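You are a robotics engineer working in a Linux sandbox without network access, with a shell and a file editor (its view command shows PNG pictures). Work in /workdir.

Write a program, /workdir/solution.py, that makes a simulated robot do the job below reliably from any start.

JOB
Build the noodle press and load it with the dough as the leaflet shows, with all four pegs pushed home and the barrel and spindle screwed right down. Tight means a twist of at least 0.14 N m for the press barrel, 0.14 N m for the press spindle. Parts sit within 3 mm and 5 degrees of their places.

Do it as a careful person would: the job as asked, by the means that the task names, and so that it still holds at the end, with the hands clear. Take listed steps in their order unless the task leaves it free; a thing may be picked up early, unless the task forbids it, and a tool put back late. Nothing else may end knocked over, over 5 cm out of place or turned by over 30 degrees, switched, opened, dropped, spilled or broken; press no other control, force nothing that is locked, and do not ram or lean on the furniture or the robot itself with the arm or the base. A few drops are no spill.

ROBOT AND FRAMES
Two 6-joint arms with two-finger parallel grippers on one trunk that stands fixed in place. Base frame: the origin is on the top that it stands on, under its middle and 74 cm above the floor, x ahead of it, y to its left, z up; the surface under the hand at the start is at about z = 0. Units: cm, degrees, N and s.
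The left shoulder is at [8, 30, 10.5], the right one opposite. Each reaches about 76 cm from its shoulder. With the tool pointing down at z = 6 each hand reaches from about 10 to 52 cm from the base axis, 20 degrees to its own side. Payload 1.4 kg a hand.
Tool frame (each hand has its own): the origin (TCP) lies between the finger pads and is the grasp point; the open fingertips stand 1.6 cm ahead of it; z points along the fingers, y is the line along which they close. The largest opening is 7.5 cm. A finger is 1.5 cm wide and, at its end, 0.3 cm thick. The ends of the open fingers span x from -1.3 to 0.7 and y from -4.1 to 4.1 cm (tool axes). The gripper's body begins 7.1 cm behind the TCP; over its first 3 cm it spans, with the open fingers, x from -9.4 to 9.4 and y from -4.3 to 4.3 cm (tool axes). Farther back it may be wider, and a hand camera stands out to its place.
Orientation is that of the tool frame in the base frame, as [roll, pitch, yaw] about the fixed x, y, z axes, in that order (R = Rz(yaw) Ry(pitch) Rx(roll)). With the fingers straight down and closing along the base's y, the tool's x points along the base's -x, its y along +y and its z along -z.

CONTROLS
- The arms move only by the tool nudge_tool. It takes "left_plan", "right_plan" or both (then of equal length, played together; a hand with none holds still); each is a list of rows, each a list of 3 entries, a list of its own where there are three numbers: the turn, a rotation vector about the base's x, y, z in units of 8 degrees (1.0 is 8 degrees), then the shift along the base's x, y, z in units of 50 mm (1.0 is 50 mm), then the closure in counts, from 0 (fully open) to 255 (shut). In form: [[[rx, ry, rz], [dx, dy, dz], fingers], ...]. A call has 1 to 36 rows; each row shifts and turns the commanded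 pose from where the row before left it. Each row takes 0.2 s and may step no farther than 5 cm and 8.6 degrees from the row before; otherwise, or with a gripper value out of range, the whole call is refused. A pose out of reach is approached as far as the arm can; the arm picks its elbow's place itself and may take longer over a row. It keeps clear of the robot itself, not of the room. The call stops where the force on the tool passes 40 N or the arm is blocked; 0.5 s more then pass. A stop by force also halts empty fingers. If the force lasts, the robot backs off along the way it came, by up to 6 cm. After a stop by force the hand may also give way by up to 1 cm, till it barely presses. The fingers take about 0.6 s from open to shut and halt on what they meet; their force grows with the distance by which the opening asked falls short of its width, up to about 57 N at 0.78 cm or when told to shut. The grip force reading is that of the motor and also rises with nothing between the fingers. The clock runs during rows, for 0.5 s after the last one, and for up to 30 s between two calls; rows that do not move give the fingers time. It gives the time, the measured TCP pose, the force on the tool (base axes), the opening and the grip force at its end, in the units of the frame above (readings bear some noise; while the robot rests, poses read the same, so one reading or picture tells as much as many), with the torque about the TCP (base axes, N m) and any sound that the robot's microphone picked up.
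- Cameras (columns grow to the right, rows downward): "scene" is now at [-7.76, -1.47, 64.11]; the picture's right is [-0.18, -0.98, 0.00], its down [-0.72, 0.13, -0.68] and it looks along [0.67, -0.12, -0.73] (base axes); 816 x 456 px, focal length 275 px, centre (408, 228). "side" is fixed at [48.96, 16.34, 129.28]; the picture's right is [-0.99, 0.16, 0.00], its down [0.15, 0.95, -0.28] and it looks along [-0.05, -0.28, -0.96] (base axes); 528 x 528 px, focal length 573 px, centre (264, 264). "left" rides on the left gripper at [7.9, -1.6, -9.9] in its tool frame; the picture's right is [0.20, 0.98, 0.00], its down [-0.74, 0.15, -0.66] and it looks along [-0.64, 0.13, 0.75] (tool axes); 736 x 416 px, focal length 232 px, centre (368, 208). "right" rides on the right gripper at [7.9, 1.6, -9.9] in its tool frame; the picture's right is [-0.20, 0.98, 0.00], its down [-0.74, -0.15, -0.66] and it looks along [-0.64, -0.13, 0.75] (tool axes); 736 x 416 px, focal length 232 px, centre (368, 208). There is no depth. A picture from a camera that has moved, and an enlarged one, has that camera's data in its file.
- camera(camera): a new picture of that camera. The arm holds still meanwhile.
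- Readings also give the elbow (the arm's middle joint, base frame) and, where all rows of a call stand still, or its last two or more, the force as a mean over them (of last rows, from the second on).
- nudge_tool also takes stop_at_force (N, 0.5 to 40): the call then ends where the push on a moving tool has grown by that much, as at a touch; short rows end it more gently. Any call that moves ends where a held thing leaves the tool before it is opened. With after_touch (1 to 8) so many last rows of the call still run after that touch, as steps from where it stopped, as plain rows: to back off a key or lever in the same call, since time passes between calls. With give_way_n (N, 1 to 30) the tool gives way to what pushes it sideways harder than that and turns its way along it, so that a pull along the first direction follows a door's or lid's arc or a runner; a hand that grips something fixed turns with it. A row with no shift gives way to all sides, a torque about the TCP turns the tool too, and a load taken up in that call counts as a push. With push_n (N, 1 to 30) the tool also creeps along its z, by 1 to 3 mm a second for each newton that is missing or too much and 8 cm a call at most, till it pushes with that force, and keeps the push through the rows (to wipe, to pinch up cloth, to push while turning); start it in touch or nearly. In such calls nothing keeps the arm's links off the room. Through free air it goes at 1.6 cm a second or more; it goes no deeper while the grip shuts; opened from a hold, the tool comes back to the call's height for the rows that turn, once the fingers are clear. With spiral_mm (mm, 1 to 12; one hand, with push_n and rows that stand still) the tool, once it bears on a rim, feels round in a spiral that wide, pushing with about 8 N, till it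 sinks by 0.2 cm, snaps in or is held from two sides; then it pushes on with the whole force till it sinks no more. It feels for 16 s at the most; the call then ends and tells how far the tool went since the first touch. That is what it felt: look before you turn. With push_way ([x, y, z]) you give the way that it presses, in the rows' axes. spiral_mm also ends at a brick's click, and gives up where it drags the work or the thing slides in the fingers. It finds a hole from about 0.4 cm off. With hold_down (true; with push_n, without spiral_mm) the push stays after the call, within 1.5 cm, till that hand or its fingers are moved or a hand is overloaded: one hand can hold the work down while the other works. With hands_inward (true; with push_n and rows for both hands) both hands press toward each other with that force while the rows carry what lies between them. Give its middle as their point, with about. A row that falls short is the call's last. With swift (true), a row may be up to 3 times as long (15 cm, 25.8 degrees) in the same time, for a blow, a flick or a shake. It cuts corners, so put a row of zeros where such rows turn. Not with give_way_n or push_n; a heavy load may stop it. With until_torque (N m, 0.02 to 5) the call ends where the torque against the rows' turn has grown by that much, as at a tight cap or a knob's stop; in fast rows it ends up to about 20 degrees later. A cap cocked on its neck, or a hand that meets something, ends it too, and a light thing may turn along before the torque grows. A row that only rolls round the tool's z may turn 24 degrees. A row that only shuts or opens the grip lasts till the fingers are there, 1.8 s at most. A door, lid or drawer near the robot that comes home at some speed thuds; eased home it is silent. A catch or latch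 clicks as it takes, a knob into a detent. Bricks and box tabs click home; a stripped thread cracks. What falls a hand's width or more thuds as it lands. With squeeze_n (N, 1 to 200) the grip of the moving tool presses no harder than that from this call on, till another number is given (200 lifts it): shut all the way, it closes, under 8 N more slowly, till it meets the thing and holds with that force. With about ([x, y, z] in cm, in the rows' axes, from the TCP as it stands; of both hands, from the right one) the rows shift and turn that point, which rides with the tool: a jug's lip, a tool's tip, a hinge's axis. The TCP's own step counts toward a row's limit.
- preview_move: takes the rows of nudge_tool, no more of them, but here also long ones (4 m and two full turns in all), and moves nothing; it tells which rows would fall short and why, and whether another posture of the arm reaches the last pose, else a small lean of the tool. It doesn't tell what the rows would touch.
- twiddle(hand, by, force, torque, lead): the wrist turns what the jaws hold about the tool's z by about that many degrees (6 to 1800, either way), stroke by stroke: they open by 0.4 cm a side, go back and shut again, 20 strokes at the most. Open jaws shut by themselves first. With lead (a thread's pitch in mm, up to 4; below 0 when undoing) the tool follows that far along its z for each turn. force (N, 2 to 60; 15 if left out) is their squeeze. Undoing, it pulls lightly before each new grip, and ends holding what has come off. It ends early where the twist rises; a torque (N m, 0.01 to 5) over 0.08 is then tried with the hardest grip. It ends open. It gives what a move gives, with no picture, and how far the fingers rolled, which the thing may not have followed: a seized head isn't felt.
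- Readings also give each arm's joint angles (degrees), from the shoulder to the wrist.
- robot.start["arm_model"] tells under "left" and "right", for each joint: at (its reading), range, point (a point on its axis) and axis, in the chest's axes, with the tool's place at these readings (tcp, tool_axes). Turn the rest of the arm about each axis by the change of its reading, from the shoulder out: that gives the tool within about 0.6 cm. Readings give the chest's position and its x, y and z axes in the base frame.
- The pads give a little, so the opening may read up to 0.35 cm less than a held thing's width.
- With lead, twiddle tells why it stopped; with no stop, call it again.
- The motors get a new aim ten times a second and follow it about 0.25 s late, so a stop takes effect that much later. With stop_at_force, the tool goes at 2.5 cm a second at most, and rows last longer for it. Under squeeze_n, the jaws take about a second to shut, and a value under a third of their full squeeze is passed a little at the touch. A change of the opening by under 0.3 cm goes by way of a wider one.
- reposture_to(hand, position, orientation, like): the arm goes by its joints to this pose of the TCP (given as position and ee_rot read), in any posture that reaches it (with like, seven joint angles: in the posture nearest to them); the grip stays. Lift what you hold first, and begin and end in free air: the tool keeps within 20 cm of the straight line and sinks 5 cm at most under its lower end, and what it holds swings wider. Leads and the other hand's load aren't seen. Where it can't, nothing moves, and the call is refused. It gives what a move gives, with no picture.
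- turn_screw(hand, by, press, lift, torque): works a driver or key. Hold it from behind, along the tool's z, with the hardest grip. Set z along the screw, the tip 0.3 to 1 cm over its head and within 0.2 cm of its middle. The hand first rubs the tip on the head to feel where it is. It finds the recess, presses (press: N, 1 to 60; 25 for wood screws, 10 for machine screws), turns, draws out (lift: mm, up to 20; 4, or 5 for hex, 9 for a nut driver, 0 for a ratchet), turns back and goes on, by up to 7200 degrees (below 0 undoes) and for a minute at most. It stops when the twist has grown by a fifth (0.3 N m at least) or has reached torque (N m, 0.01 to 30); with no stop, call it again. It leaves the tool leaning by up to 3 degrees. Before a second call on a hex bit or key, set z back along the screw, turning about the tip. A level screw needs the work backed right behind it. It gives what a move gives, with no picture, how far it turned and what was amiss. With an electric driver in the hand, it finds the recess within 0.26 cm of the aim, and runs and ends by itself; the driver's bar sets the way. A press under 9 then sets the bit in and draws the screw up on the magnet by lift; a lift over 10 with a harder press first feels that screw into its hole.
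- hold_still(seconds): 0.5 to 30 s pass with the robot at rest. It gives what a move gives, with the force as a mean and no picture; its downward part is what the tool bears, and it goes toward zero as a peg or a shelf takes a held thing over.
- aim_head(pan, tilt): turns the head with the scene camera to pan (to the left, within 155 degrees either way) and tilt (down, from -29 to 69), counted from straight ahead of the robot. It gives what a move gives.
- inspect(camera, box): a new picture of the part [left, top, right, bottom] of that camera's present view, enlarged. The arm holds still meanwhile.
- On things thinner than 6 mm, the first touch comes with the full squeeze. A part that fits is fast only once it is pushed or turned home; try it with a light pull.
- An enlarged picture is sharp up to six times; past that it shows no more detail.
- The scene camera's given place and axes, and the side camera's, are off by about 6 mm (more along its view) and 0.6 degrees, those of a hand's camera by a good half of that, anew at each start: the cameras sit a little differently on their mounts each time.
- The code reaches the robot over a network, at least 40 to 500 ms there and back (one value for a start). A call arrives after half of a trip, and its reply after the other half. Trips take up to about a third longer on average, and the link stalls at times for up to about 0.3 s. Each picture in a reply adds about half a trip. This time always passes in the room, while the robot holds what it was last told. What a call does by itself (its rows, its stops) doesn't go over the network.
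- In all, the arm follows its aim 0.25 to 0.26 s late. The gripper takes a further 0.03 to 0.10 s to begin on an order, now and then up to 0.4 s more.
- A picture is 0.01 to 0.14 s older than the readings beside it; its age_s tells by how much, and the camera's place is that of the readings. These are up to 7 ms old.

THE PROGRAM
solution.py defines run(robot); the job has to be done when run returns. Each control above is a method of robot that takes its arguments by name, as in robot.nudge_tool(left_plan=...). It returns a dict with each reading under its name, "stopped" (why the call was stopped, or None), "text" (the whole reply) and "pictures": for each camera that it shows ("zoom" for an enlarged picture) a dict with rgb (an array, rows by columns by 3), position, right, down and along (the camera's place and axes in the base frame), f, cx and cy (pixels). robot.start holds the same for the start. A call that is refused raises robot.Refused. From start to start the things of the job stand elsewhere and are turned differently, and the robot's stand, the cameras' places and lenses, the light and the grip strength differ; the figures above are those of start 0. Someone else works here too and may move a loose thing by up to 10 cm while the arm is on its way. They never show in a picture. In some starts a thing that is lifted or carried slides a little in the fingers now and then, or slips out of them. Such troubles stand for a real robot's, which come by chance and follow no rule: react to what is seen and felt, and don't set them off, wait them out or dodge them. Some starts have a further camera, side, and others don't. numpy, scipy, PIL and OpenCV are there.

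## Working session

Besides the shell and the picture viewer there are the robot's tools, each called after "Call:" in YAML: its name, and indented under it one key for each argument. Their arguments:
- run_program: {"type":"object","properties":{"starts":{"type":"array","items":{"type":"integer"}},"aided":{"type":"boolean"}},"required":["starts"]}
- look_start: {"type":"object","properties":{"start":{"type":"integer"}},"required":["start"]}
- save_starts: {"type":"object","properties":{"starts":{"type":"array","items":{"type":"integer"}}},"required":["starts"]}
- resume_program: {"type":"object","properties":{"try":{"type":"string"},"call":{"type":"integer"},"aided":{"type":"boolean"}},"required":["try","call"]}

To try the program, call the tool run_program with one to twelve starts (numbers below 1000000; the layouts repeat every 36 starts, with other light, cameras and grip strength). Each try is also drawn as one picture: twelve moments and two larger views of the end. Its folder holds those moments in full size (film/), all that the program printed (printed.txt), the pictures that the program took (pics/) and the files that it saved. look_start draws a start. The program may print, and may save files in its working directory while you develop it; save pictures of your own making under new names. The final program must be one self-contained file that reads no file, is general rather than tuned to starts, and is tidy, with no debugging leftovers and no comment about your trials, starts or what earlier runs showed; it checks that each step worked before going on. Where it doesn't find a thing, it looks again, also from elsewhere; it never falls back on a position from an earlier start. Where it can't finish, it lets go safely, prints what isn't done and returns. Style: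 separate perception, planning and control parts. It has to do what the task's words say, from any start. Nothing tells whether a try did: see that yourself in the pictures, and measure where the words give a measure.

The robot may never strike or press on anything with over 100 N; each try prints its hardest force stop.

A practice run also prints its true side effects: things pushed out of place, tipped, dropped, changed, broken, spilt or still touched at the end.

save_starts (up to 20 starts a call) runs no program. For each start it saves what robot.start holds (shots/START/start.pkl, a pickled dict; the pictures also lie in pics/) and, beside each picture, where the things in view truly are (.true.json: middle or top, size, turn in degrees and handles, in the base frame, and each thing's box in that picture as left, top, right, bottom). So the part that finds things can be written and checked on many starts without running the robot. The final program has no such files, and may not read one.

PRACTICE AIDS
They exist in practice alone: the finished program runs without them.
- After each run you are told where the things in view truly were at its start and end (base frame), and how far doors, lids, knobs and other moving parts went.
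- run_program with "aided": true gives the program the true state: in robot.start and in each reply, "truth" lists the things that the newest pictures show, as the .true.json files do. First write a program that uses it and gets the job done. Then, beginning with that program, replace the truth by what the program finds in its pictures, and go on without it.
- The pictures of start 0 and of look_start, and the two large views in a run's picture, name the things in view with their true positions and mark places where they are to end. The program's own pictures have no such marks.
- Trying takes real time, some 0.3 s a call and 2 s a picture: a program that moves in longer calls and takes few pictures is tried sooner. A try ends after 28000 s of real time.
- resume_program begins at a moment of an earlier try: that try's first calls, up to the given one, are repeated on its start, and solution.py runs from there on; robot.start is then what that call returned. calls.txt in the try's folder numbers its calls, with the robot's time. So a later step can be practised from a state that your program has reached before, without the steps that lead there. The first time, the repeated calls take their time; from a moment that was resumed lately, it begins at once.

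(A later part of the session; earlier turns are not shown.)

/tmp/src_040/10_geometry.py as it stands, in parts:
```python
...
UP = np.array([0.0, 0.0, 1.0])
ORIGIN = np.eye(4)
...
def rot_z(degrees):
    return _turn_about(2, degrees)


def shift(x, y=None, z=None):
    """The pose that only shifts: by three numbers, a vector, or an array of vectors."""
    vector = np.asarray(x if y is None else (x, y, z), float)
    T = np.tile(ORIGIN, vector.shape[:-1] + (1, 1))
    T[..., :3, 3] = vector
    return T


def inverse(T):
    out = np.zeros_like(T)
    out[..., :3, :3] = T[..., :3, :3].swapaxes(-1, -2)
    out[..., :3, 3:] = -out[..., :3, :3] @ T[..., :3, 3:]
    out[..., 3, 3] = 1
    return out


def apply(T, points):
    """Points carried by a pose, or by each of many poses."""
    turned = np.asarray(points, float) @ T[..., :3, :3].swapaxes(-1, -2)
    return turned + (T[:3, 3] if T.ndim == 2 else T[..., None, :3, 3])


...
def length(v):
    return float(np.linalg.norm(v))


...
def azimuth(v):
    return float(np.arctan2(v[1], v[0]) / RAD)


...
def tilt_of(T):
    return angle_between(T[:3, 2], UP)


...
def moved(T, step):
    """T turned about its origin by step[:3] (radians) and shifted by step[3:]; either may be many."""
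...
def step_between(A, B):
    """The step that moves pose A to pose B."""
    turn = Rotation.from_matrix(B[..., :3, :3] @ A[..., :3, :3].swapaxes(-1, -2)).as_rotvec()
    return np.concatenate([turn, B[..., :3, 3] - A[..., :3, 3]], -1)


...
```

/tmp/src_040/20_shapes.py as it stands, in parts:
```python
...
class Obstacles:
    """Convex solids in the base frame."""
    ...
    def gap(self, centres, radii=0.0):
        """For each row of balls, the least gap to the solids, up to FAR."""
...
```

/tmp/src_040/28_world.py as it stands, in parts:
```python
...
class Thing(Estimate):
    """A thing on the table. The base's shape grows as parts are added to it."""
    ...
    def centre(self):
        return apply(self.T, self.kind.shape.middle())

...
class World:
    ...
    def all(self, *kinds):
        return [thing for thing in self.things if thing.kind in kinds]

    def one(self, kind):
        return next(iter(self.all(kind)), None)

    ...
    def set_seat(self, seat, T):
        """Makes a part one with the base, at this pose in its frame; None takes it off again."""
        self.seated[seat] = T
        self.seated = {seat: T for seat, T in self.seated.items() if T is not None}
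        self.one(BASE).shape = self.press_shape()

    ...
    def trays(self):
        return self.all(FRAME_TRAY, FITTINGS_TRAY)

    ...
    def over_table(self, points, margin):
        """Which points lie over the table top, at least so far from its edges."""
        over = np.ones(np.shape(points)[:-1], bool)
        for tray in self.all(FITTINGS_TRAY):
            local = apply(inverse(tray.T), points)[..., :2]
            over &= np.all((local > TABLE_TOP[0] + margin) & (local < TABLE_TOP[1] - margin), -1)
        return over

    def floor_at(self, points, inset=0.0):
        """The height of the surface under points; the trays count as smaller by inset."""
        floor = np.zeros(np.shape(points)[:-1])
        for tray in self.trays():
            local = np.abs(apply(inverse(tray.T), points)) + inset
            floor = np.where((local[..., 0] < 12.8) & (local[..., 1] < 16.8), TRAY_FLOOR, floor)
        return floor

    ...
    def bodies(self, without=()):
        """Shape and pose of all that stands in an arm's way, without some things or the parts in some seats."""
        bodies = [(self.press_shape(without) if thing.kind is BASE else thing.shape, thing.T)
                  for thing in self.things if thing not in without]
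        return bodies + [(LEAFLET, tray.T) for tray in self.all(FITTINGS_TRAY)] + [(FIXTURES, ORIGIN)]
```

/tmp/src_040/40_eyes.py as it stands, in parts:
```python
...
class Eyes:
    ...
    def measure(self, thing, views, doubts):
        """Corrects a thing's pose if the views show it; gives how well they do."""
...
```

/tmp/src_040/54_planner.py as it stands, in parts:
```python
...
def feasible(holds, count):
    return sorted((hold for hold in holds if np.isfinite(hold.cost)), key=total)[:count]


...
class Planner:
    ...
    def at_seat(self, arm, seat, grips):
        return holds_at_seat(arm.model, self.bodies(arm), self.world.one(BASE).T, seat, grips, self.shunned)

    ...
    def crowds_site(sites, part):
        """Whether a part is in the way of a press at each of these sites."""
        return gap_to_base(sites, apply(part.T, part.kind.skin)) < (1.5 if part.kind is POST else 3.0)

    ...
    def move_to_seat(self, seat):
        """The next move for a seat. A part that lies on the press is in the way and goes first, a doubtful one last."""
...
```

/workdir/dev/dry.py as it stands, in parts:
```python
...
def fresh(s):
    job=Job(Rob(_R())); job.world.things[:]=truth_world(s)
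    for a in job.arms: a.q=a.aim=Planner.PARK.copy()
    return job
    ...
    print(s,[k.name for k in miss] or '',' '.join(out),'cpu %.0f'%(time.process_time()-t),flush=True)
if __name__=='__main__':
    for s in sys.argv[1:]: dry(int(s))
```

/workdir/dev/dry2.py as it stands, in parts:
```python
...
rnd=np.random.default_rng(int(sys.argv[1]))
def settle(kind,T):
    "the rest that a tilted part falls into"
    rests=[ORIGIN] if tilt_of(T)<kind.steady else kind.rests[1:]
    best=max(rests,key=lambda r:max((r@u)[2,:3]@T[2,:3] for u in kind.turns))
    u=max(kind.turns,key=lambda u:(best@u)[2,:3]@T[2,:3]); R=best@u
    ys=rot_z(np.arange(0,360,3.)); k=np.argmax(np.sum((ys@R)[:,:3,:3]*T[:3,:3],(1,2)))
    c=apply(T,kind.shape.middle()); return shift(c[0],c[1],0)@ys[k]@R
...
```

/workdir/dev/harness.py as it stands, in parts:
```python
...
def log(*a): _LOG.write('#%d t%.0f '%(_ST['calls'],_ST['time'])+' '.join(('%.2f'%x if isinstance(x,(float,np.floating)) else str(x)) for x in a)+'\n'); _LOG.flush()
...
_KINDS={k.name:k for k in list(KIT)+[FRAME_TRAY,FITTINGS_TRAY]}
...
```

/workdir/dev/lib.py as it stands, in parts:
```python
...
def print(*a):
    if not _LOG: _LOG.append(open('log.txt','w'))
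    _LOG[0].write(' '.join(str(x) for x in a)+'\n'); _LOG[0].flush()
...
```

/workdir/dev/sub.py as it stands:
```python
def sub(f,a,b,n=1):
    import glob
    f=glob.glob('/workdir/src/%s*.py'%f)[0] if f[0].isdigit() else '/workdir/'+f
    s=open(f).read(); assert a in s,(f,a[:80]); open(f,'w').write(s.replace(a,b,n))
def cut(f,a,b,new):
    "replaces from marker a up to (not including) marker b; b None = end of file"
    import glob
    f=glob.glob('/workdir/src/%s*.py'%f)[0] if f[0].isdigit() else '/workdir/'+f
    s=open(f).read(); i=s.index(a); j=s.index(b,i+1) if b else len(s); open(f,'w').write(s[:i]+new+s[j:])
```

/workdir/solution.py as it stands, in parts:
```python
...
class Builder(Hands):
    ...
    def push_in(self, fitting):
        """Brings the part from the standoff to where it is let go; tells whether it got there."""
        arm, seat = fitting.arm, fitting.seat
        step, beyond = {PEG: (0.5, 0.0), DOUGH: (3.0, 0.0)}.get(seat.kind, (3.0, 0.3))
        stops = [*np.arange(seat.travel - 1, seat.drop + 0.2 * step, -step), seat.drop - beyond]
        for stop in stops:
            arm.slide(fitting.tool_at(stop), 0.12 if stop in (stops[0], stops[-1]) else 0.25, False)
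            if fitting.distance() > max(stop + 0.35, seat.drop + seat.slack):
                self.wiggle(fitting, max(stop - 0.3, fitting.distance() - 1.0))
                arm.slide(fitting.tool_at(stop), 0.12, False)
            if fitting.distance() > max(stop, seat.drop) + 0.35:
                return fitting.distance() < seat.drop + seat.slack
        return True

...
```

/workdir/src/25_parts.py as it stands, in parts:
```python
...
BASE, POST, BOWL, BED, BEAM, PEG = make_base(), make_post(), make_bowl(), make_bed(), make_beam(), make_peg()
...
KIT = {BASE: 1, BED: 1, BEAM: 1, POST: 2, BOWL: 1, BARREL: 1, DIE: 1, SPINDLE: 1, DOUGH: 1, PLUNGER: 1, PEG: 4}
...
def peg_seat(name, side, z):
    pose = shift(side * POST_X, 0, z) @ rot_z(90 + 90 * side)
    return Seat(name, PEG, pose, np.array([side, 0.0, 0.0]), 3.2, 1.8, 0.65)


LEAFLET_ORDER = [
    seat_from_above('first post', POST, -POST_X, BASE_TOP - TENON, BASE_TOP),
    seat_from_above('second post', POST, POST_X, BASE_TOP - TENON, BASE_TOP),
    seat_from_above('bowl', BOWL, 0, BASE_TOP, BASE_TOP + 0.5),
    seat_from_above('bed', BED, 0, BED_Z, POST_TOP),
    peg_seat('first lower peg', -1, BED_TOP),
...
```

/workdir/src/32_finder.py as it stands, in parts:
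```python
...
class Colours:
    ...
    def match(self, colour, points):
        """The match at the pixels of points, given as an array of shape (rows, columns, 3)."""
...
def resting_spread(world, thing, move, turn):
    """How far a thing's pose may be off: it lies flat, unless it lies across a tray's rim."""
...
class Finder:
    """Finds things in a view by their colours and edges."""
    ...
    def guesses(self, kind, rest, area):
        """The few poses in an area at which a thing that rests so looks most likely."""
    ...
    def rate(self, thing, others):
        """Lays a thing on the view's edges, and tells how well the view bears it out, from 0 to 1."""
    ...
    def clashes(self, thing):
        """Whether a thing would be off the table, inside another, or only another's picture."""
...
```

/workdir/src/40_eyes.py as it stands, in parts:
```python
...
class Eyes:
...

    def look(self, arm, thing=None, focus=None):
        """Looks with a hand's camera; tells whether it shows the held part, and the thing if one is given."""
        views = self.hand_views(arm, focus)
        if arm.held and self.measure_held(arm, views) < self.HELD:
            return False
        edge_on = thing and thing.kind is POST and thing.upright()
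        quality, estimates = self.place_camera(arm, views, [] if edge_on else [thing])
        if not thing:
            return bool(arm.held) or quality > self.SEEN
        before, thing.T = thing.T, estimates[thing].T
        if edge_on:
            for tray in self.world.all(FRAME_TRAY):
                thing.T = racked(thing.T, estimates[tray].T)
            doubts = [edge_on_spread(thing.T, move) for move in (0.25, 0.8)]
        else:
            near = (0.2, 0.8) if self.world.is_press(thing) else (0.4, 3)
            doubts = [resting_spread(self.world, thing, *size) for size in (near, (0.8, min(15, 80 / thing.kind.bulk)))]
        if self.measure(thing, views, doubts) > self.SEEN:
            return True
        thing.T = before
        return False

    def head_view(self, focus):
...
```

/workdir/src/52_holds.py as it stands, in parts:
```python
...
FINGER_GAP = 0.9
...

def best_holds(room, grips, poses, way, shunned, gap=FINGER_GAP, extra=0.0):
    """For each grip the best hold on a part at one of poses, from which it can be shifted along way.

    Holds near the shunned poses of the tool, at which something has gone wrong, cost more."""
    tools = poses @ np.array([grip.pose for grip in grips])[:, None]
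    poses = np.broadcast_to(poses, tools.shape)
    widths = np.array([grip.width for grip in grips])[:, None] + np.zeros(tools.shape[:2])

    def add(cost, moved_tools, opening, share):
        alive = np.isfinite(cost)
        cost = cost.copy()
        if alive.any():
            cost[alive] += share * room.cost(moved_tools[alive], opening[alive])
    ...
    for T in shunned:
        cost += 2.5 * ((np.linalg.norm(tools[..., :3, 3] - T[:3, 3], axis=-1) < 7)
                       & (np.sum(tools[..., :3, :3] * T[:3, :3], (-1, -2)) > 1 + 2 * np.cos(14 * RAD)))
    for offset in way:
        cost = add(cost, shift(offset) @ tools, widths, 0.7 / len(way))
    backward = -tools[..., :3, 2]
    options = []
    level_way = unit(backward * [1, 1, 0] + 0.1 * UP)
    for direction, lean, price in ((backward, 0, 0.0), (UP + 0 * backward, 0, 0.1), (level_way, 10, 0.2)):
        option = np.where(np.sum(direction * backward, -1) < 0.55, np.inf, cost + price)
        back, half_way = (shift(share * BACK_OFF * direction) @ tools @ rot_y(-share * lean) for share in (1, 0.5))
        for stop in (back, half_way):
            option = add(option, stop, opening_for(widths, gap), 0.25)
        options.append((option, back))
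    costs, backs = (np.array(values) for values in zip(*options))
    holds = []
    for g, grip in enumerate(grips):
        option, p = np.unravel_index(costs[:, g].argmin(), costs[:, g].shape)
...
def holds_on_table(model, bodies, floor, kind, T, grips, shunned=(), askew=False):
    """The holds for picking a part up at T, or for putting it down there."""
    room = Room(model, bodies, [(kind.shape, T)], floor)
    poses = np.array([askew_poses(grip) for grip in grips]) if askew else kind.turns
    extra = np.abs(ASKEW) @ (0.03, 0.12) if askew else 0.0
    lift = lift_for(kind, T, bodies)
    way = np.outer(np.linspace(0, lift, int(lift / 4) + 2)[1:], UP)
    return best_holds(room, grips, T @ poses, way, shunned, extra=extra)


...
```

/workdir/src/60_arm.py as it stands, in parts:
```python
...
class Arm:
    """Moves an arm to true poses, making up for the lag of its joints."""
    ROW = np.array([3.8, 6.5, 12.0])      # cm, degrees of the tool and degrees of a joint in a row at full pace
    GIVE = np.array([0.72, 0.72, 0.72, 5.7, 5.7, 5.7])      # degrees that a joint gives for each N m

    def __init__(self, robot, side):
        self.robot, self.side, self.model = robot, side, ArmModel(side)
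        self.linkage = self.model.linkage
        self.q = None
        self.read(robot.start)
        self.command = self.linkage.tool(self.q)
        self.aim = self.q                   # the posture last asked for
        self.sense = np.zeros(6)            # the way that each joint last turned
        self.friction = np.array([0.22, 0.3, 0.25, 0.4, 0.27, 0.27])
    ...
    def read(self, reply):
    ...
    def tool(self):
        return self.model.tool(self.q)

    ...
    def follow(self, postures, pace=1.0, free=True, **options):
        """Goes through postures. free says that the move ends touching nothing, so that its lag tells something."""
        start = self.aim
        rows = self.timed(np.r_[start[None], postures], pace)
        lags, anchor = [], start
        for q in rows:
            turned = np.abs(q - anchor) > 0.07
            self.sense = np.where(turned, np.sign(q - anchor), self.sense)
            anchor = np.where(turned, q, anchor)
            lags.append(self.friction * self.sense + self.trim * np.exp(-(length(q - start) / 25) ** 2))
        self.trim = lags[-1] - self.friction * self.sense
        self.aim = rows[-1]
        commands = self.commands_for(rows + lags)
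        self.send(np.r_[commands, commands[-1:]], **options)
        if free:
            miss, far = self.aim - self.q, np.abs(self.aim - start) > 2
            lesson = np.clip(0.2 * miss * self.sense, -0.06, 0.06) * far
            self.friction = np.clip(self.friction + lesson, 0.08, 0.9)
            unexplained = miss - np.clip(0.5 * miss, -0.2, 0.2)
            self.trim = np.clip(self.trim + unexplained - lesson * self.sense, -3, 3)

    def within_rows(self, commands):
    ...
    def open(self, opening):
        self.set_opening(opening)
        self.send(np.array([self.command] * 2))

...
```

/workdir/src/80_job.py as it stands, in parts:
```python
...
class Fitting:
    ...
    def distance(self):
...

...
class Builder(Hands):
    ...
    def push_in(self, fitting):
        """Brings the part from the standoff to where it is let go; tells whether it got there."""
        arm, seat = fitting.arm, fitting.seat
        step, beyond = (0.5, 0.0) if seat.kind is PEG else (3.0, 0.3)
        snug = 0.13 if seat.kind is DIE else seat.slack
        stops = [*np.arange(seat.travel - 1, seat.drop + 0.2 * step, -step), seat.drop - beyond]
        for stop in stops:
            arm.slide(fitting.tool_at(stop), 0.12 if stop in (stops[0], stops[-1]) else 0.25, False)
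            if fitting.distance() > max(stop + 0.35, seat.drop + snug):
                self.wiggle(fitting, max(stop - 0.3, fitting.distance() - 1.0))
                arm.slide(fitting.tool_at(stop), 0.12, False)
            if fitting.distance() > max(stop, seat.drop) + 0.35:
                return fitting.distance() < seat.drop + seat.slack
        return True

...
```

View /workdir/pics/a.jpg

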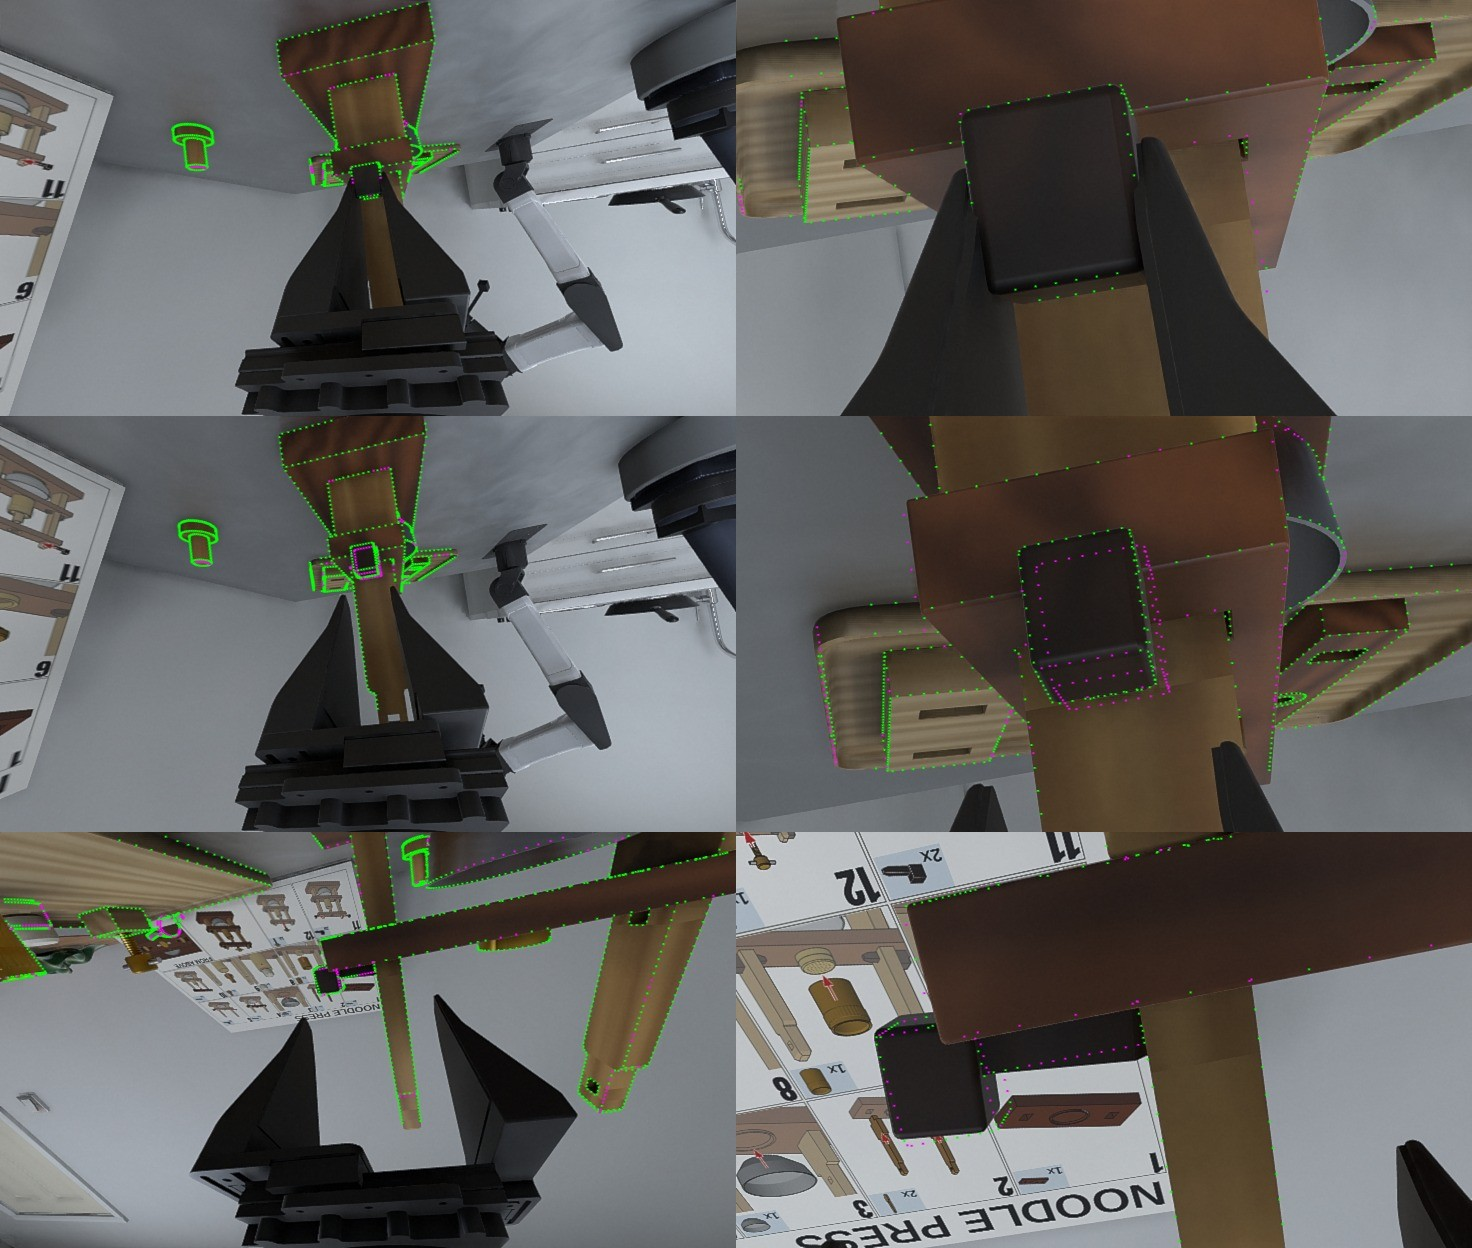

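```bash
cd /workdir; grep -E "mv r|mv shake|TEXT|STOPPED|MISHAP|PLAN|STATE" runs/040_start24/log.txt | awk '{split($1,a,"#"); if (a[2]>560 && a[2]<700) print}' | sed -E 's/ M \[.*//' | cut -c1-170
```

```text
#563 t1187    mv r free (34.31 -1.99 20.88 y-168.0 t148.5) miss [-0.14 -0.06 0.16 | -0.5 0.1 -0.0] F [-0.5, 0.8, -0.1]
#566 t1189    mv r free (34.51 -1.98 19.76 y-168.4 t148.7) miss [-0.04 0.03 -0.20 | -0.1 0.3 -0.2] F [0.3, 0.9, 0.7]
#567 t1191    mv shake [-0.13 -0.10 0.01 | -0.2 0.2 -0.1] off 0.18
#568 t1194    mv shake [-0.05 -0.10 -0.13 | -0.3 0.1 0.2] off 0.19
#569 t1196    mv shake [-0.03 0.02 0.10 | -0.1 0.1 0.2] off 0.11
#570 t1198    mv r CONT (34.51 -1.97 18.58 y-168.6 t148.2) miss [-0.04 0.03 0.02 | 0.3 -0.1 -0.1] F [0.1, 0.6, 0.0]
#571 t1199    mv r CONT (34.51 -1.98 18.57 y-168.6 t148.2) miss [-0.04 0.02 -0.00 | 0.3 -0.1 -0.1] F [0.8, 1.2, -0.6]
#572 t1200    mv r CONT (34.52 -2.00 18.57 y-168.6 t148.2) miss [-0.03 -0.00 -0.01 | 0.3 -0.1 -0.1] F [0.6, 0.9, 0.7]
#574 t1203    mv r free (31.91 -2.37 22.51 y-168.5 t148.5) miss [-0.32 0.07 0.10 | -0.3 0.1 -0.3] F [-1.1, -0.3, -0.8]
#575 t1208    mv r free (28.19 -42.25 33.96 y142.6 t133.9) miss [-0.99 0.40 0.45 | -0.5 0.9 -0.9] F [0.2, 0.2, 0.5]
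#576 t1208 STATE s08 real 1274 rss 392
#576 t1208  PLAN right plunger (56.72 -5.09 -0.03 y-4.4 t0.0) cost 0.5 grip 2 w2.0 tool tilt 32 head 41 put None cpu 0.0
#577 t1213    mv r free (53.92 -6.78 8.46 y-139.2 t148.4) miss [-0.69 0.11 0.42 | -1.3 -0.6 -0.7] F [-1.7, -0.5, -0.8]
#580 t1214    mv r free (54.01 -6.52 7.57 y-139.5 t148.8) miss [-0.57 0.27 -0.44 | -0.4 0.6 -0.1] F [-0.5, -0.3, 0.1]
#583 t1216    mv r free (54.86 -6.85 8.45 y-139.5 t147.4) miss [0.17 0.12 0.46 | 0.2 -0.7 -0.3] F [-1.2, -0.3, -0.9]
#586 t1218    mv r free (55.85 -6.10 6.08 y-139.3 t147.6) miss [0.10 -0.10 0.39 | 0.1 -0.5 -0.0] F [0.2, -0.4, 0.6]
#587 t1220    mv shake [0.00 0.01 0.22 | -0.0 -0.2 -0.1] off 0.23
#588 t1222    mv shake [-0.07 0.01 -0.23 | 0.0 0.1 -0.0] off 0.25
#589 t1224    mv r free (56.45 -5.50 4.29 y-139.5 t147.9) miss [0.04 -0.07 0.01 | 0.2 0.0 0.1] F [2.1, 0.3, 0.4]
#591 t1228    mv r free (56.24 -5.46 6.37 y-139.6 t148.5) miss [-0.22 -0.08 -0.30 | -0.5 0.2 -0.3] F [-1.6, -0.7, -0.9]
#592 t1234    mv r free (33.86 -1.92 22.49 y-168.3 t148.1) miss [-0.89 0.06 0.33 | -1.7 0.1 -0.6] F [1.1, 1.3, 0.8]
#595 t1236    mv r free (34.45 -1.85 22.59 y-168.4 t147.4) miss [-0.21 0.11 0.39 | -0.3 -0.3 -0.2] F [0.1, 1.2, 0.0]
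#596 t1238    mv shake [-0.21 -0.12 -0.54 | -0.8 0.9 0.1] off 0.68
#597 t1240    mv shake [-0.14 -0.13 -0.08 | -0.3 0.3 0.1] off 0.23
#600 t1242    mv r free (34.58 -2.09 21.40 y-168.3 t147.9) miss [-0.15 -0.09 -0.04 | -0.2 0.1 0.1] F [0.4, 1.0, 1.6]
#601 t1244    mv shake [-0.02 -0.05 -0.06 | -0.2 0.2 0.0] off 0.10
#602 t1247    mv r CONT (34.64 -2.04 19.36 y-168.6 t147.4) miss [-0.09 -0.04 0.24 | 0.4 -0.2 0.1] F [0.2, 1.9, 1.5]
#603 t1248    mv r CONT (34.68 -2.02 19.34 y-168.3 t148.1) miss [-0.05 -0.02 -0.08 | -0.2 0.3 0.1] F [-0.6, -0.7, -0.8]
#604 t1249    mv r CONT (34.67 -2.02 19.34 y-168.3 t148.0) miss [-0.06 -0.02 -0.08 | -0.2 0.3 0.1] F [0.0, 0.0, 0.2]
#606 t1252    mv r free (31.92 -2.46 23.74 y-168.6 t147.6) miss [-0.45 -0.01 0.52 | 0.0 -0.1 -0.1] F [-0.1, -0.9, -1.3]
#608 t1252 STATE s09 real 1327 rss 392
#608 t1252  PLAN left beam (32.02 34.08 0.48 y68.1 t0.1) cost 2.1 grip 11 w4.2 tool tilt 46 head 68 put None cpu 0.0
#609 t1257    mv r free (28.19 -42.32 33.88 y142.9 t133.9) miss [-0.99 0.34 0.38 | -0.7 1.0 -0.8] F [0.8, 1.4, -0.1]
#622 t1285    mv shake [-0.12 -0.02 0.12 | -0.1 -0.2 0.1] off 0.18
#623 t1287    mv shake [-0.02 -0.04 -0.09 | -0.1 -0.1 -0.0] off 0.11
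#624 t1289    mv shake [0.01 0.09 0.16 | 0.0 -0.1 -0.0] off 0.20
#625 t1291    mv shake [0.03 0.03 -0.11 | 0.1 0.0 -0.1] off 0.15
#635 t1310 STATE s10 real 1408 rss 392
#635 t1310  PLAN right peg (9.34 -43.92 0.00 y149.9 t0.0) cost 3.6 grip 6 w1.6 tool tilt 15 head -30 put (37.50 -56.00 0.00 y40.0 t0.0) cpu 2.2
#637 t1322    mv r free (11.13 -45.28 6.64 y149.9 t164.2) miss [-0.89 0.19 0.38 | -0.8 1.3 0.4] F [0.6, 0.1, 1.3]
#640 t1323    mv r free (11.62 -45.37 6.32 y150.3 t164.0) miss [-0.45 0.07 0.00 | 0.2 1.0 0.6] F [-1.1, 1.3, -0.6]
#643 t1326    mv r free (11.38 -44.90 3.64 y149.9 t165.2) miss [-0.16 0.17 -0.10 | 0.1 -0.3 -0.1] F [0.6, -0.1, 0.7]
#644 t1328    mv shake [0.02 0.10 0.01 | 0.0 -0.2 -0.2] off 0.11
#645 t1330    mv r free (11.14 -44.87 2.15 y150.2 t164.9) miss [-0.02 -0.01 0.02 | 0.0 0.1 0.2] F [0.7, 0.0, 0.2]
#647 t1333    mv r free (11.04 -44.87 4.68 y150.0 t165.1) miss [-0.09 -0.03 0.19 | -0.4 0.1 0.2] F [1.3, -0.4, -0.7]
#648 t1340    mv r free (35.05 -56.92 4.77 y40.4 t164.4) miss [-0.97 0.30 0.27 | 1.6 0.4 0.9] F [-0.5, 1.0, 0.1]
#650 t1342    mv r free (35.85 -57.46 3.12 y40.1 t164.4) miss [-0.13 -0.20 0.17 | 0.2 -0.1 -0.1] F [-0.6, 0.3, 0.2]
#651 t1344    mv shake [-0.05 0.03 -0.02 | 0.2 -0.1 -0.1] off 0.06
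#652 t1345    mv r CONT (36.03 -57.27 2.22 y40.3 t164.5) miss [0.06 -0.01 0.19 | -0.2 -0.4 -0.1] F [-0.2, -0.3, 0.1]
#653 t1346    mv r CONT (36.02 -57.27 2.22 y40.3 t164.5) miss [0.05 -0.01 0.19 | -0.2 -0.4 -0.1] F [-0.6, -0.1, 1.0]
#655 t1350    mv r free (34.84 -57.94 6.66 y40.0 t164.6) miss [-0.20 0.05 0.17 | 0.3 0.1 -0.2] F [0.5, 0.0, -0.5]
#655 t1350  PLAN right peg (37.50 -56.00 0.00 y40.0 t0.0) cost 0.8 grip 12 w1.6 tool tilt 47 head -50 put None cpu 0.1
#656 t1355    mv r free (32.75 -53.89 6.04 y129.9 t133.8) miss [-1.03 0.20 0.42 | -0.1 1.4 -1.2] F [0.2, 0.2, 0.8]
#659 t1356    mv r free (33.41 -54.02 5.27 y130.3 t133.8) miss [-0.50 0.10 -0.37 | 0.3 0.8 -0.7] F [-0.2, 0.7, -0.4]
#662 t1358    mv r free (33.91 -54.06 5.52 y130.4 t133.3) miss [-0.04 0.01 -0.13 | 0.1 0.2 0.1] F [-0.9, 1.0, 0.0]
#665 t1360    mv r free (35.23 -55.62 3.88 y130.3 t132.8) miss [0.02 0.01 0.06 | -0.3 -0.2 0.3] F [-0.6, 0.0, -0.1]
#666 t1362    mv r free (35.86 -56.51 2.69 y130.2 t133.1) miss [-0.13 0.06 0.01 | -0.0 0.0 0.1] F [0.7, 0.9, 0.3]
#667 t1363    mv r free (36.00 -56.61 2.73 y130.2 t133.0) miss [0.01 -0.05 0.06 | -0.1 -0.0 0.1] F [0.3, 0.5, -0.7]
#669 t1366    mv r free (36.07 -56.64 5.33 y130.3 t132.6) miss [0.02 -0.00 0.24 | -0.5 -0.2 0.1] F [-1.2, 0.4, -0.2]
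#670 t1372    mv r free (33.00 -15.54 26.85 y177.7 t133.8) miss [-0.84 0.27 0.16 | -1.4 1.0 -0.8] F [0.0, 0.3, -1.9]
#673 t1373    mv r free (33.17 -16.03 26.78 y178.1 t132.6) miss [-0.50 -0.18 0.08 | -0.6 0.2 0.0] F [-0.1, 0.5, 0.2]
#674 t1375    mv shake [-0.18 -0.30 -0.05 | -0.5 0.4 -0.0] off 0.39
#675 t1378    mv shake [-0.27 -0.22 -0.14 | -0.7 0.6 -0.3] off 0.43
#676 t1380    mv shake [-0.27 -0.24 -0.21 | -0.6 0.6 0.0] off 0.49
#679 t1381    mv r free (33.35 -16.16 26.44 y178.0 t133.3) miss [-0.31 -0.21 -0.25 | -0.7 0.9 0.2] F [0.4, 0.2, -0.3]
#680 t1384    mv shake [-0.21 -0.16 -0.11 | -0.6 0.8 0.1] off 0.35
#681 t1386    mv shake [-0.23 -0.21 -0.13 | -0.5 0.5 -0.2] off 0.38
#682 t1388    mv shake [-0.30 -0.21 -0.08 | -0.7 0.5 0.1] off 0.43
#685 t1390    mv r free (33.31 -16.11 26.45 y177.8 t133.3) miss [-0.33 -0.19 -0.25 | -0.5 0.8 0.2] F [1.5, 0.0, 1.1]
#686 t1392    mv shake [-0.24 -0.25 -0.31 | -0.8 0.9 -0.2] off 0.55
#687 t1394    mv shake [-0.29 -0.26 -0.26 | -0.7 0.9 -0.1] off 0.55
#688 t1396    mv shake [-0.27 -0.28 -0.18 | -0.6 0.7 0.1] off 0.50
#691 t1398    mv r free (33.38 -16.24 26.54 y177.6 t133.1) miss [-0.27 -0.26 -0.16 | -0.6 0.7 0.1] F [0.1, -0.5, 0.2]
#692 t1400    mv shake [-0.21 -0.11 -0.05 | -0.4 0.7 -0.0] off 0.28
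#693 t1402    mv shake [-0.25 -0.27 -0.12 | -0.8 0.7 -0.1] off 0.45
#694 t1404    mv shake [-0.29 -0.26 -0.28 | -0.7 0.8 -0.0] off 0.55
#695 t1406    mv r free (33.46 -15.68 26.13 y177.5 t132.6) miss [-0.24 -0.45 -0.15 | -0.7 0.2 -0.1] F [0.0, -0.9, 1.4]
#696 t1408    mv shake [-0.09 -0.04 -0.06 | -0.4 0.7 -0.1] off 0.17
#697 t1410    mv shake [-0.22 -0.08 -0.12 | -0.3 0.6 -0.1] off 0.31
#698 t1412    mv shake [-0.27 -0.21 -0.12 | -0.4 0.6 -0.0] off 0.41
#699 t1414    mv shake [-0.22 -0.19 -0.13 | -0.4 0.6 -0.0] off 0.37
```

```bash
cd /workdir; cat > /tmp/miss.py <<'E'
import re,sys,glob,numpy as np
for f in sorted(glob.glob('/workdir/runs/0%s_start*/log.txt'%sys.argv[1])):
    out={'l':[],'r':[]}; last={}
    for l in open(f):
        m=re.match(r'#(\d+) t(\d+) +mv ([lr]) free \(([-\d.]+) ([-\d.]+) ([-\d.]+) .*miss \[([-\d.]+) ([-\d.]+) ([-\d.]+) \|',l)
        if m:
            p=np.array(m.group(4,5,6),float); s=m[3]
            if s in last and np.linalg.norm(p-last[s])>20: out[s].append((int(m[1]),*map(float,m.group(7,8,9))))
            last[s]=p
    for s,v in out.items():
        v=np.array(v)
        if len(v)>4:
            k=np.array([np.median(v[i:i+5,1:],0) for i in range(len(v)-4)]); n=np.linalg.norm(k,axis=1); j=n.argmax()
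            if n[j]>0.45: print(f.split('/')[-2],s,'max bias %.2f'%n[j],k[j].round(2),'first at',int(v[np.argmax(n>0.45)+2,0]),'end',k[-1].round(2))
E
for r in 40 39 38 37 36; do python /tmp/miss.py $r; done; sed -n '570,577p' runs/040_start24/calls.txt | cut -c1-400
```

```text
040_start21 l max bias 0.51 [-0.02  0.3   0.41] first at 671 end [-0.02  0.33  0.33]
040_start24 r max bias 1.18 [-1.07  0.34  0.35] first at 535 end [-0.69  0.01 -0.08]
039_start1 l max bias 0.54 [-0.08 -0.14  0.52] first at 229 end [ 0.18 -0.04 -0.08]
039_start7 l max bias 0.62 [ 0.04  0.23 -0.57] first at 734 end [ 0.04  0.23 -0.5 ]
038_start17 l max bias 0.47 [-0.41 -0.19 -0.14] first at 525 end [-0.33 -0.19 -0.14]
038_start6 l max bias 0.50 [-0.34  0.03 -0.36] first at 332 end [-0.34  0.03 -0.36]
038_start9 r max bias 0.51 [-0.14 -0.44 -0.22] first at 428 end [ 0.09 -0.07 -0.12]
036_start1 r max bias 1.23 [-1.06  0.63 -0.02] first at 59 end [0.04 0.06 0.08]
570 1197.7 s nudge_tool
571 1198.7 s nudge_tool
572 1199.7 s nudge_tool
573 1200.9 s nudge_tool
574 1203.0 s nudge_tool
575 1207.9 s nudge_tool
576 1208.0 s inspect
577 1212.7 s nudge_tool
```

```bash
cd /workdir; cp -r src /tmp/src_041; cat > /tmp/e.py <<'E'
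exec(open('/workdir/dev/sub.py').read())
# commanded pose drift
sub('60',"""            self.trim = np.clip(self.trim + unexplained - lesson * self.sense, -3, 3)
""","""            if length(self.aim - start) > 40 and not self.held:
                self.command = moved(self.command, self.DRIFT * step_between(*self.linkage.tool(np.array([self.aim, self.q]))))
                unexplained -= self.DRIFT * miss
            self.trim = np.clip(self.trim + unexplained - lesson * self.sense, -3, 3)
""")
sub('60',"""      # degrees that a joint gives for each N m
""","""      # degrees that a joint gives for each N m
    DRIFT = 0.3      # the share of a long move's miss that is put down to the commanded pose, which isn't told
""")
# deeper pegs
sub('25',"3.2, 1.8, 0.65)","3.2, 1.4, 1.05)")
sub('80',"""            if fitting.distance() > max(stop, seat.drop) + 0.35:
                return fitting.distance() < seat.drop + seat.slack
""","""            if fitting.distance() > max(stop + 0.35, seat.drop + seat.slack):
                return False
""")
# pegs are looked at from above
sub('52',"gap=FINGER_GAP, extra=0.0):","gap=FINGER_GAP, extra=0.0, from_above=False):")
sub('52',"""    for direction, lean, price in ((backward, 0, 0.0), (UP + 0 * backward, 0, 0.1), (level_way, 10, 0.2)):
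""","""    prices = (0.5, 0.0, 0.7) if from_above else (0.0, 0.1, 0.2)
    for direction, lean, price in zip((backward, UP + 0 * backward, level_way), (0, 0, 10), prices):
""")
sub('52',"way, shunned, extra=extra)","way, shunned, extra=extra, from_above=kind is PEG)")
sub('52',"at which something has gone wrong, cost more.","at which something has gone wrong, cost more.\n    A hand that comes from above sees more of a small part than one that comes along its fingers.")
# identification from close by
sub('40',"""    def look(self, arm, thing=None, focus=None):""","""    def identify(self, thing, views, least):
        \"\"\"Tries all the ways in which a small part may lie about here; gives how well the best of them fits.\"\"\"
        finder, best = Finder(views[0], self.world), (least, thing.T)
        self.world.things.remove(thing)
        for rest in thing.kind.rests:
            for T in finder.guesses(thing.kind, rest, thing.centre[:2] + [[-2.5], [2.5]])[:2]:
                trial = Thing(thing.kind, T)
                quality = self.measure(trial, views, [resting_spread(self.world, trial, 0.5, 20)] * 2) - 0.08
                if quality > best[0] and not finder.clashes(trial):
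                    best = quality, trial.T
        self.world.things.append(thing)
        quality, thing.T = best
        return quality

    def look(self, arm, thing=None, focus=None):""")
sub('40',"""        if self.measure(thing, views, doubts) > self.SEEN:
            return True
        thing.T = before
        return False
""","""        quality = self.measure(thing, views, doubts)
        if quality < 0.68 and thing.kind.bulk < 12:
            quality = self.identify(thing, views, quality)
        if quality <= self.SEEN:
            thing.T = before
        return quality > self.SEEN
""")
E
python /tmp/e.py; grep -n "def moved" -A12 src/10_geometry.py; grep -n "def step_between" -A10 src/10_geometry.py; grep -n "def locate" -A28 src/30_fit.py; grep -h "LOOK" runs/040_start*/log.txt | grep -E " (peg|die|dough|plunger|barrel|spindle)\[" | sed -E 's/.*sure=([0-9.]+) .* (peg|die|dough|plunger|barrel|spindle)\[.*/\2 \1/' | sort | awk '{a[$1]=a[$1]" "$2} END{for(k in a) print k, a[k]}' | cut -c1-330
```

```text
104:def moved(T, step):
105-    """T turned about its origin by step[:3] (radians) and shifted by step[3:]; either may be many."""
106-    step = np.asarray(step, float)
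107-    turn = Rotation.from_rotvec(step[..., :3].copy()).as_matrix() @ T[..., :3, :3]
108-    out = shift(T[..., :3, 3] + step[..., 3:])
109-    out[..., :3, :3] = turn
110-    return out
111-
112-
113-def step_between(A, B):
114-    """The step that moves pose A to pose B."""
115-    turn = Rotation.from_matrix(B[..., :3, :3] @ A[..., :3, :3].swapaxes(-1, -2)).as_rotvec()
116-    return np.concatenate([turn, B[..., :3, 3] - A[..., :3, 3]], -1)
113:def step_between(A, B):
114-    """The step that moves pose A to pose B."""
115-    turn = Rotation.from_matrix(B[..., :3, :3] @ A[..., :3, :3].swapaxes(-1, -2)).as_rotvec()
116-    return np.concatenate([turn, B[..., :3, 3] - A[..., :3, 3]], -1)
117-
118-
119-def distance_between(A, B):
120-    """How far two poses lie apart: cm and degrees."""
121-    step = step_between(A, B)
122-    return length(step[3:]), length(step[:3]) / RAD
123-
268:def locate(sights, estimate, doubts, reaches, good=0.74):
269-    """Fits one thing to its sights; while that fits badly, wider doubts are searched. Gives the quality."""
270-    start, results = estimate.T, []
271-    for stage, doubt in enumerate(doubts):
272-        estimate.T, estimate.cov = start, doubt
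273-        if stage:
274-            align(sights[-1:], estimate, 400)
275-        results.append((fit(sights, reaches, {estimate: start})[-1] - 0.02 * stage, estimate.T))
276-        if results[-1][0] > good:
277-            break
278-    quality, estimate.T = max(results, key=lambda result: result[0])
279-    estimate.cov = None
280-    fit(sights, reaches[-1:])
281-    return quality
spindle  0.42 0.44 0.72 0.73 0.74 0.74 0.75 0.80 0.81
barrel  0.76 0.79 0.79 0.80 0.80 0.80 0.81 0.82 0.84
dough  0.70 0.72 0.73 0.74 0.74 0.76 0.79 0.79 0.79 0.80 0.80 0.81 0.81 0.82 0.82 0.83 0.83
die  0.76 0.82 0.83 0.84 0.85 0.85 0.85 0.85 0.85 0.86 0.87 0.87 0.87 0.88
plunger  0.83 0.83 0.84 0.84 0.84 0.85 0.85 0.85 0.85 0.85 0.86 0.86 0.86 0.86 0.86 0.86 0.86 0.87 0.87 0.88
peg  0.25 0.45 0.48 0.72 0.75 0.77 0.77 0.80 0.81 0.81 0.82 0.83 0.83 0.83 0.83 0.83 0.83 0.83 0.83 0.83 0.83 0.83 0.84 0.84 0.84 0.84 0.84 0.84 0.84 0.84 0.84 0.84 0.85 0.85 0.85 0.85 0.85 0.85 0.85 0.85 0.85 0.85 0.85 0.85 0.85 0.85 0.85 0.85 0.86 0.86 0.86 0.86 0.86 0.86 0.86 0.86 0.86 0.86 0.86 0.86 0.87 0.87 0.87 0.87 0.87 
```

```bash
cd /workdir; export OMP_NUM_THREADS=1; cat > /tmp/e.py <<'E'
exec(open('/workdir/dev/sub.py').read())
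cut('40',"""        for rest in thing.kind.rests:
            for T in finder.guesses(thing""","""        self.world.things.append(thing)
        quality, thing.T""","""        for rest in thing.kind.rests:
            for T in finder.guesses(thing.kind, rest, thing.centre[:2] + [[-2.5], [2.5]])[:2]:
                trial = Thing(thing.kind, T)
                if finder.rate(trial, self.world.things) > self.SEEN and not finder.clashes(trial):
                    quality = self.measure(trial, views, [resting_spread(self.world, trial, 0.4, 8)] * 2) - 0.08
                    best = max(best, (quality, trial.T), key=lambda pair: pair[0])
""")
E
python /tmp/e.py; sed -n '/def identify/,/def look/p' src/40_eyes.py; cat dev/dry2.py; grep -h "left the tool\|has left the fingers" runs/0[34]*_start*/log.txt | grep MISHAP | grep -v "_go" | cut -c1-250 | head -30
```

```text
    def identify(self, thing, views, least):
        """Tries all the ways in which a small part may lie about here; gives how well the best of them fits."""
        finder, best = Finder(views[0], self.world), (least, thing.T)
        self.world.things.remove(thing)
        for rest in thing.kind.rests:
            for T in finder.guesses(thing.kind, rest, thing.centre[:2] + [[-2.5], [2.5]])[:2]:
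                trial = Thing(thing.kind, T)
                if finder.rate(trial, self.world.things) > self.SEEN and not finder.clashes(trial):
                    quality = self.measure(trial, views, [resting_spread(self.world, trial, 0.4, 8)] * 2) - 0.08
                    best = max(best, (quality, trial.T), key=lambda pair: pair[0])
        self.world.things.append(thing)
        quality, thing.T = best
        return quality

    def look(self, arm, thing=None, focus=None):
exec(open('/workdir/dev/dry.py').read().split("if __name__")[0])
_LOG=open('/dev/null','w')
rnd=np.random.default_rng(int(sys.argv[1]))
def settle(kind,T):
    "the rest that a tilted part falls into"
    rests=[ORIGIN] if tilt_of(T)<kind.steady else kind.rests[1:]
    best=max(rests,key=lambda r:max((r@u)[2,:3]@T[2,:3] for u in kind.turns))
    u=max(kind.turns,key=lambda u:(best@u)[2,:3]@T[2,:3]); R=best@u
    ys=rot_z(np.arange(0,360,3.)); k=np.argmax(np.sum((ys@R)[:,:3,:3]*T[:3,:3],(1,2)))
    c=apply(T,kind.shape.middle()); return shift(c[0],c[1],0)@ys[k]@R
for name in sys.argv[3:]:
  kind=_KINDS[name]
  for ri,rest in enumerate(kind.rests):
    res=[]
    if not ri: continue
    for n in range(int(sys.argv[2])):
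        job=fresh(int(rnd.integers(26))); P=job.planner; W=job.world
        seat=[s for s in LEAFLET_ORDER if s.kind is kind]; seat=seat[rnd.integers(len(seat))]; k=LEAFLET_ORDER.index(seat)
        ys=[t.T[1,3] for t in W.trays()]; y=np.mean(ys)*.6
        W.one(BASE).T=P.site=shift(34,y,0)@rot_z(90+.7*azimuth((28,y))); P.reserved=P.site[None]
        for s in LEAFLET_ORDER[:k]: W.things.remove(W.one(s.kind)); W.set_seat(s,s.pose)
        for t in list(W.things):
            if t.kind is kind or (t.kind in KIT and t.kind is not BASE and P.crowds_site(P.site,t)): W.things.remove(t)
        while 1:
            T=shift(rnd.uniform(20,50),rnd.uniform(-45,45),0)@rot_z(rnd.uniform(0,360))@rest
            sk=apply(T,kind.skin); f=W.floor_at(sk)
            if W.over_table(sk,2).all() and np.ptp(f)==0 and Obstacles(W.bodies()).gap(sk[None]+f.max()*UP)[0]>.3: break
        T[2,3]+=f.max(); part=Thing(kind,T); W.things.append(part); txt=''; t=time.process_time()
        try:
            for _ in range(6):
                m=P.move_to_seat(seat); txt+=m.arm.side[0].upper()
                if m.put is None: break
                txt+='%.0f'%tilt_of(m.put) if tilt_of(m.put)>1 else '.'
                part.T=settle(kind,m.put) if tilt_of(m.put)>1 else m.put
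                if tilt_of(m.put)>1: part.T[2,3]+=W.floor_at(part.centre)
            else: txt+='!LOOP'
        except Stuck as e: txt+='*'*(not any(feasible(P.at_seat(a,seat,kind.grips),1) for a in job.arms))+'!STUCK(%.0f,%.0f g%.1f)'%(*part.T[:2,3],Obstacles(W.bodies([part])).gap(apply(part.T,kind.skin)[None])[0])
        res.append(txt+('[%.0fs]'%(time.process_time()-t) if time.process_time()-t>15 else ''))
    print(name,ri,'t%.0f'%tilt_of(rest),' '.join(res),flush=True)
#266 t600 MISHAP Mishap stopped in row 9 (left hand): the held thing left the tool; the commanded pose is now the measured one send < follow < go < travel < insert < fit_part < insist
#617 t1555 MISHAP Mishap stopped in row 3 (right hand): the held thing left the tool; the commanded pose is now the measured one send < shut < pick < make < take_for < fit_part < insist
#658 t1649 MISHAP Mishap stopped in row 3 (right hand): the held thing left the tool; the commanded pose is now the measured one send < shut < pick < make < take_for < fit_part < insist
#438 t979 MISHAP Mishap stopped in row 11 (left hand): the held thing left the tool; the commanded pose is now the measured one send < follow < go < travel < insert < fit_part < do_step < insist
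#48 t110 MISHAP Mishap stopped in row 18 (left hand): the held thing left the tool; the commanded pose is now the measured one send < follow < trace < carry_base < place_base < insist
#54 t132 MISHAP Mishap stopped in row 5 (right hand): the held thing left the tool; the commanded pose is now the measured one send < follow < trace < slide < pick < carry_base < place_base < insist
#514 t1170 MISHAP Mishap the part has left the fingers send < follow < go < travel < put_down < make < take_for < fit_part < do_step < insist
#515 t1171 MISHAP Mishap stopped in row 1 (right hand): the held thing left the tool; the commanded pose is now the measured one send < follow < trace < slide < clear_hands < take_stock < insist
#103 t241 MISHAP Mishap stopped in row 33 (left hand): the held thing left the tool; the commanded pose is now the measured one send < follow < trace < carry_base < place_base < insist
#620 t1376 MISHAP Mishap the part has left the fingers send < follow < trace < slide < pick < make < take_for < fit_part < do_step < insist
#621 t1377 MISHAP Mishap stopped in row 1 (right hand): the held thing left the tool; the commanded pose is now the measured one send < follow < trace < slide < clear_hands < take_stock < insist
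#639 t1412 MISHAP Mishap stopped in row 10 (right hand): the held thing left the tool; the commanded pose is now the measured one send < follow < go < travel < insert < fit_part < do_step < insist
#706 t1374 MISHAP Mishap stopped in row 6 (right hand): the held thing left the tool; the commanded pose is now the measured one send < follow < trace < slide < pick < make < take_for < fit_part < do_step < insist
#187 t438 MISHAP Mishap stopped in row 14 (left hand): the held thing left the tool; the commanded pose is now the measured one send < follow < go < travel < insert < fit_part < do_step < insist
#403 t758 MISHAP Mishap stopped in row 7 (right hand): the held thing left the tool; the commanded pose is now the measured one send < follow < trace < slide < push_in < insert < fit_part < do_step < insist
#446 t834 MISHAP Mishap stopped in row 10 (left hand): the held thing left the tool; the commanded pose is now the measured one send < follow < go < travel < put_down < make < take_for < fit_part < do_step < insist
```

```bash
cd /workdir; export OMP_NUM_THREADS=1; cat > dev/dry3.py <<'E'
exec(open('/workdir/dev/dry2.py').read().split("for name in sys.argv[3:]")[0])
def scene(kind):
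    job=fresh(int(rnd.integers(26))); P=job.planner; W=job.world
    seat=[s for s in LEAFLET_ORDER if s.kind is kind]; seat=seat[rnd.integers(len(seat))]; k=LEAFLET_ORDER.index(seat)
    ys=[t.T[1,3] for t in W.trays()]; y=np.mean(ys)*.6
    W.one(BASE).T=P.site=shift(34,y,0)@rot_z(90+.7*azimuth((28,y))); P.reserved=P.site[None]
    for s in LEAFLET_ORDER[:k]: W.things.remove(W.one(s.kind)); W.set_seat(s,s.pose)
    for t in list(W.things):
        if t.kind is kind or (t.kind in KIT and t.kind is not BASE and P.crowds_site(P.site,t)): W.things.remove(t)
    rest=kind.rests[rnd.integers(len(kind.rests))] if rnd.random()<.6 else ORIGIN
    while 1:
        T=P.site@shift(rnd.uniform(-22,22),rnd.uniform(-16,16),0)@rot_z(rnd.uniform(0,360))@rest
        sk=apply(T,kind.skin); f=W.floor_at(sk)
        if W.over_table(sk,2).all() and np.ptp(f)==0 and Obstacles(W.bodies()).gap(sk[None]+f.max()*UP)[0]>.1: break
    T[2,3]+=f.max(); part=Thing(kind,T); W.things.append(part)
    return job,seat,part
if __name__=='__main__':
  for name in sys.argv[3:]:
    kind=_KINDS[name]; res=[]; bad=0
    for n in range(int(sys.argv[2])):
        job,seat,part=scene(kind); P=job.planner; W=job.world; txt=''
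        try:
            for _ in range(6):
                m=P.move_to_seat(seat); txt+=m.arm.side[0].upper()
                if m.put is None: break
                txt+='%.0f'%tilt_of(m.put) if tilt_of(m.put)>1 else '.'
                part.T=settle(kind,m.put) if tilt_of(m.put)>1 else m.put
                if tilt_of(m.put)>1: part.T[2,3]+=W.floor_at(part.centre)
            else: txt+='!LOOP'
        except Stuck as e:
            c=apply(inverse(P.site),part.centre); bad+=1
            txt+='*'*(not any(feasible(P.at_seat(a,seat,kind.grips),1) for a in job.arms))+'!(%.0f,%.0f t%.0f g%.1f)'%(c[0],-c[1],tilt_of(part.T),Obstacles(W.bodies([part])).gap(apply(part.T,kind.skin)[None])[0])
        res.append(txt)
    print(name,bad,'/',len(res),' '.join(res),flush=True)
E
(timeout 500 python dev/dry3.py 1 20 peg > /tmp/d1.txt 2>&1 &) ; timeout 500 python dev/dry3.py 2 14 post beam spindle dough plunger barrel die; cat /tmp/d1.txt
```

```text
post 2 / 14 R *!(-15,2 t0 g1.1) R R.*!(-2,-20 t0 g2.9) R R.R R R L L R L L R90R90R90R90R90R90!LOOP
beam 1 / 14 L52L.R R R R52R.L R L52L.R R R52R.L R R.L R53R !(14,4 t90 g0.1) R L52L
spindle 2 / 14 !(9,13 t81 g1.7) R.L L L.R R.L L.R !(-18,15 t81 g3.0) R R.L R.R L81L.L L.R R.R L.R
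dough 0 / 14 L R L90L32L R L L L R R90R6R L R L R6R R
plunger 2 / 14 R23R L L L105L23L !(14,-7 t105 g0.8) L L31L L !(10,-14 t105 g3.0) L L L R R21R
barrel 0 / 14 R6R R L L L L R R.L L R.L R L6L L R90R28R
die 5 / 14 R L !(0,-12 t180 g3.0) L L L L R !(11,9 t0 g0.6) !(-15,14 t180 g3.0) R R !(9,12 t180 g0.4) !(-21,-14 t180 g3.0)
peg 13 / 20 L.R *!(-16,3 t0 g1.0) *!(-20,-1 t0 g3.0) *!(16,-3 t0 g3.0) L114L16L *!(17,1 t0 g3.0) L *!(13,-15 t0 g2.2) *!(8,-13 t0 g3.0) *!(-11,-9 t0 g0.6) L113L90R16L *!(-14,3 t0 g0.2) *!(6,-10 t180 g1.4) L106L26L *!(4,-11 t90 g0.6) R32R.R *!(3,-15 t162 g0.7) *!(1,11 t0 g2.2) *!(-14,3 t90 g1.2) R16R.L
```

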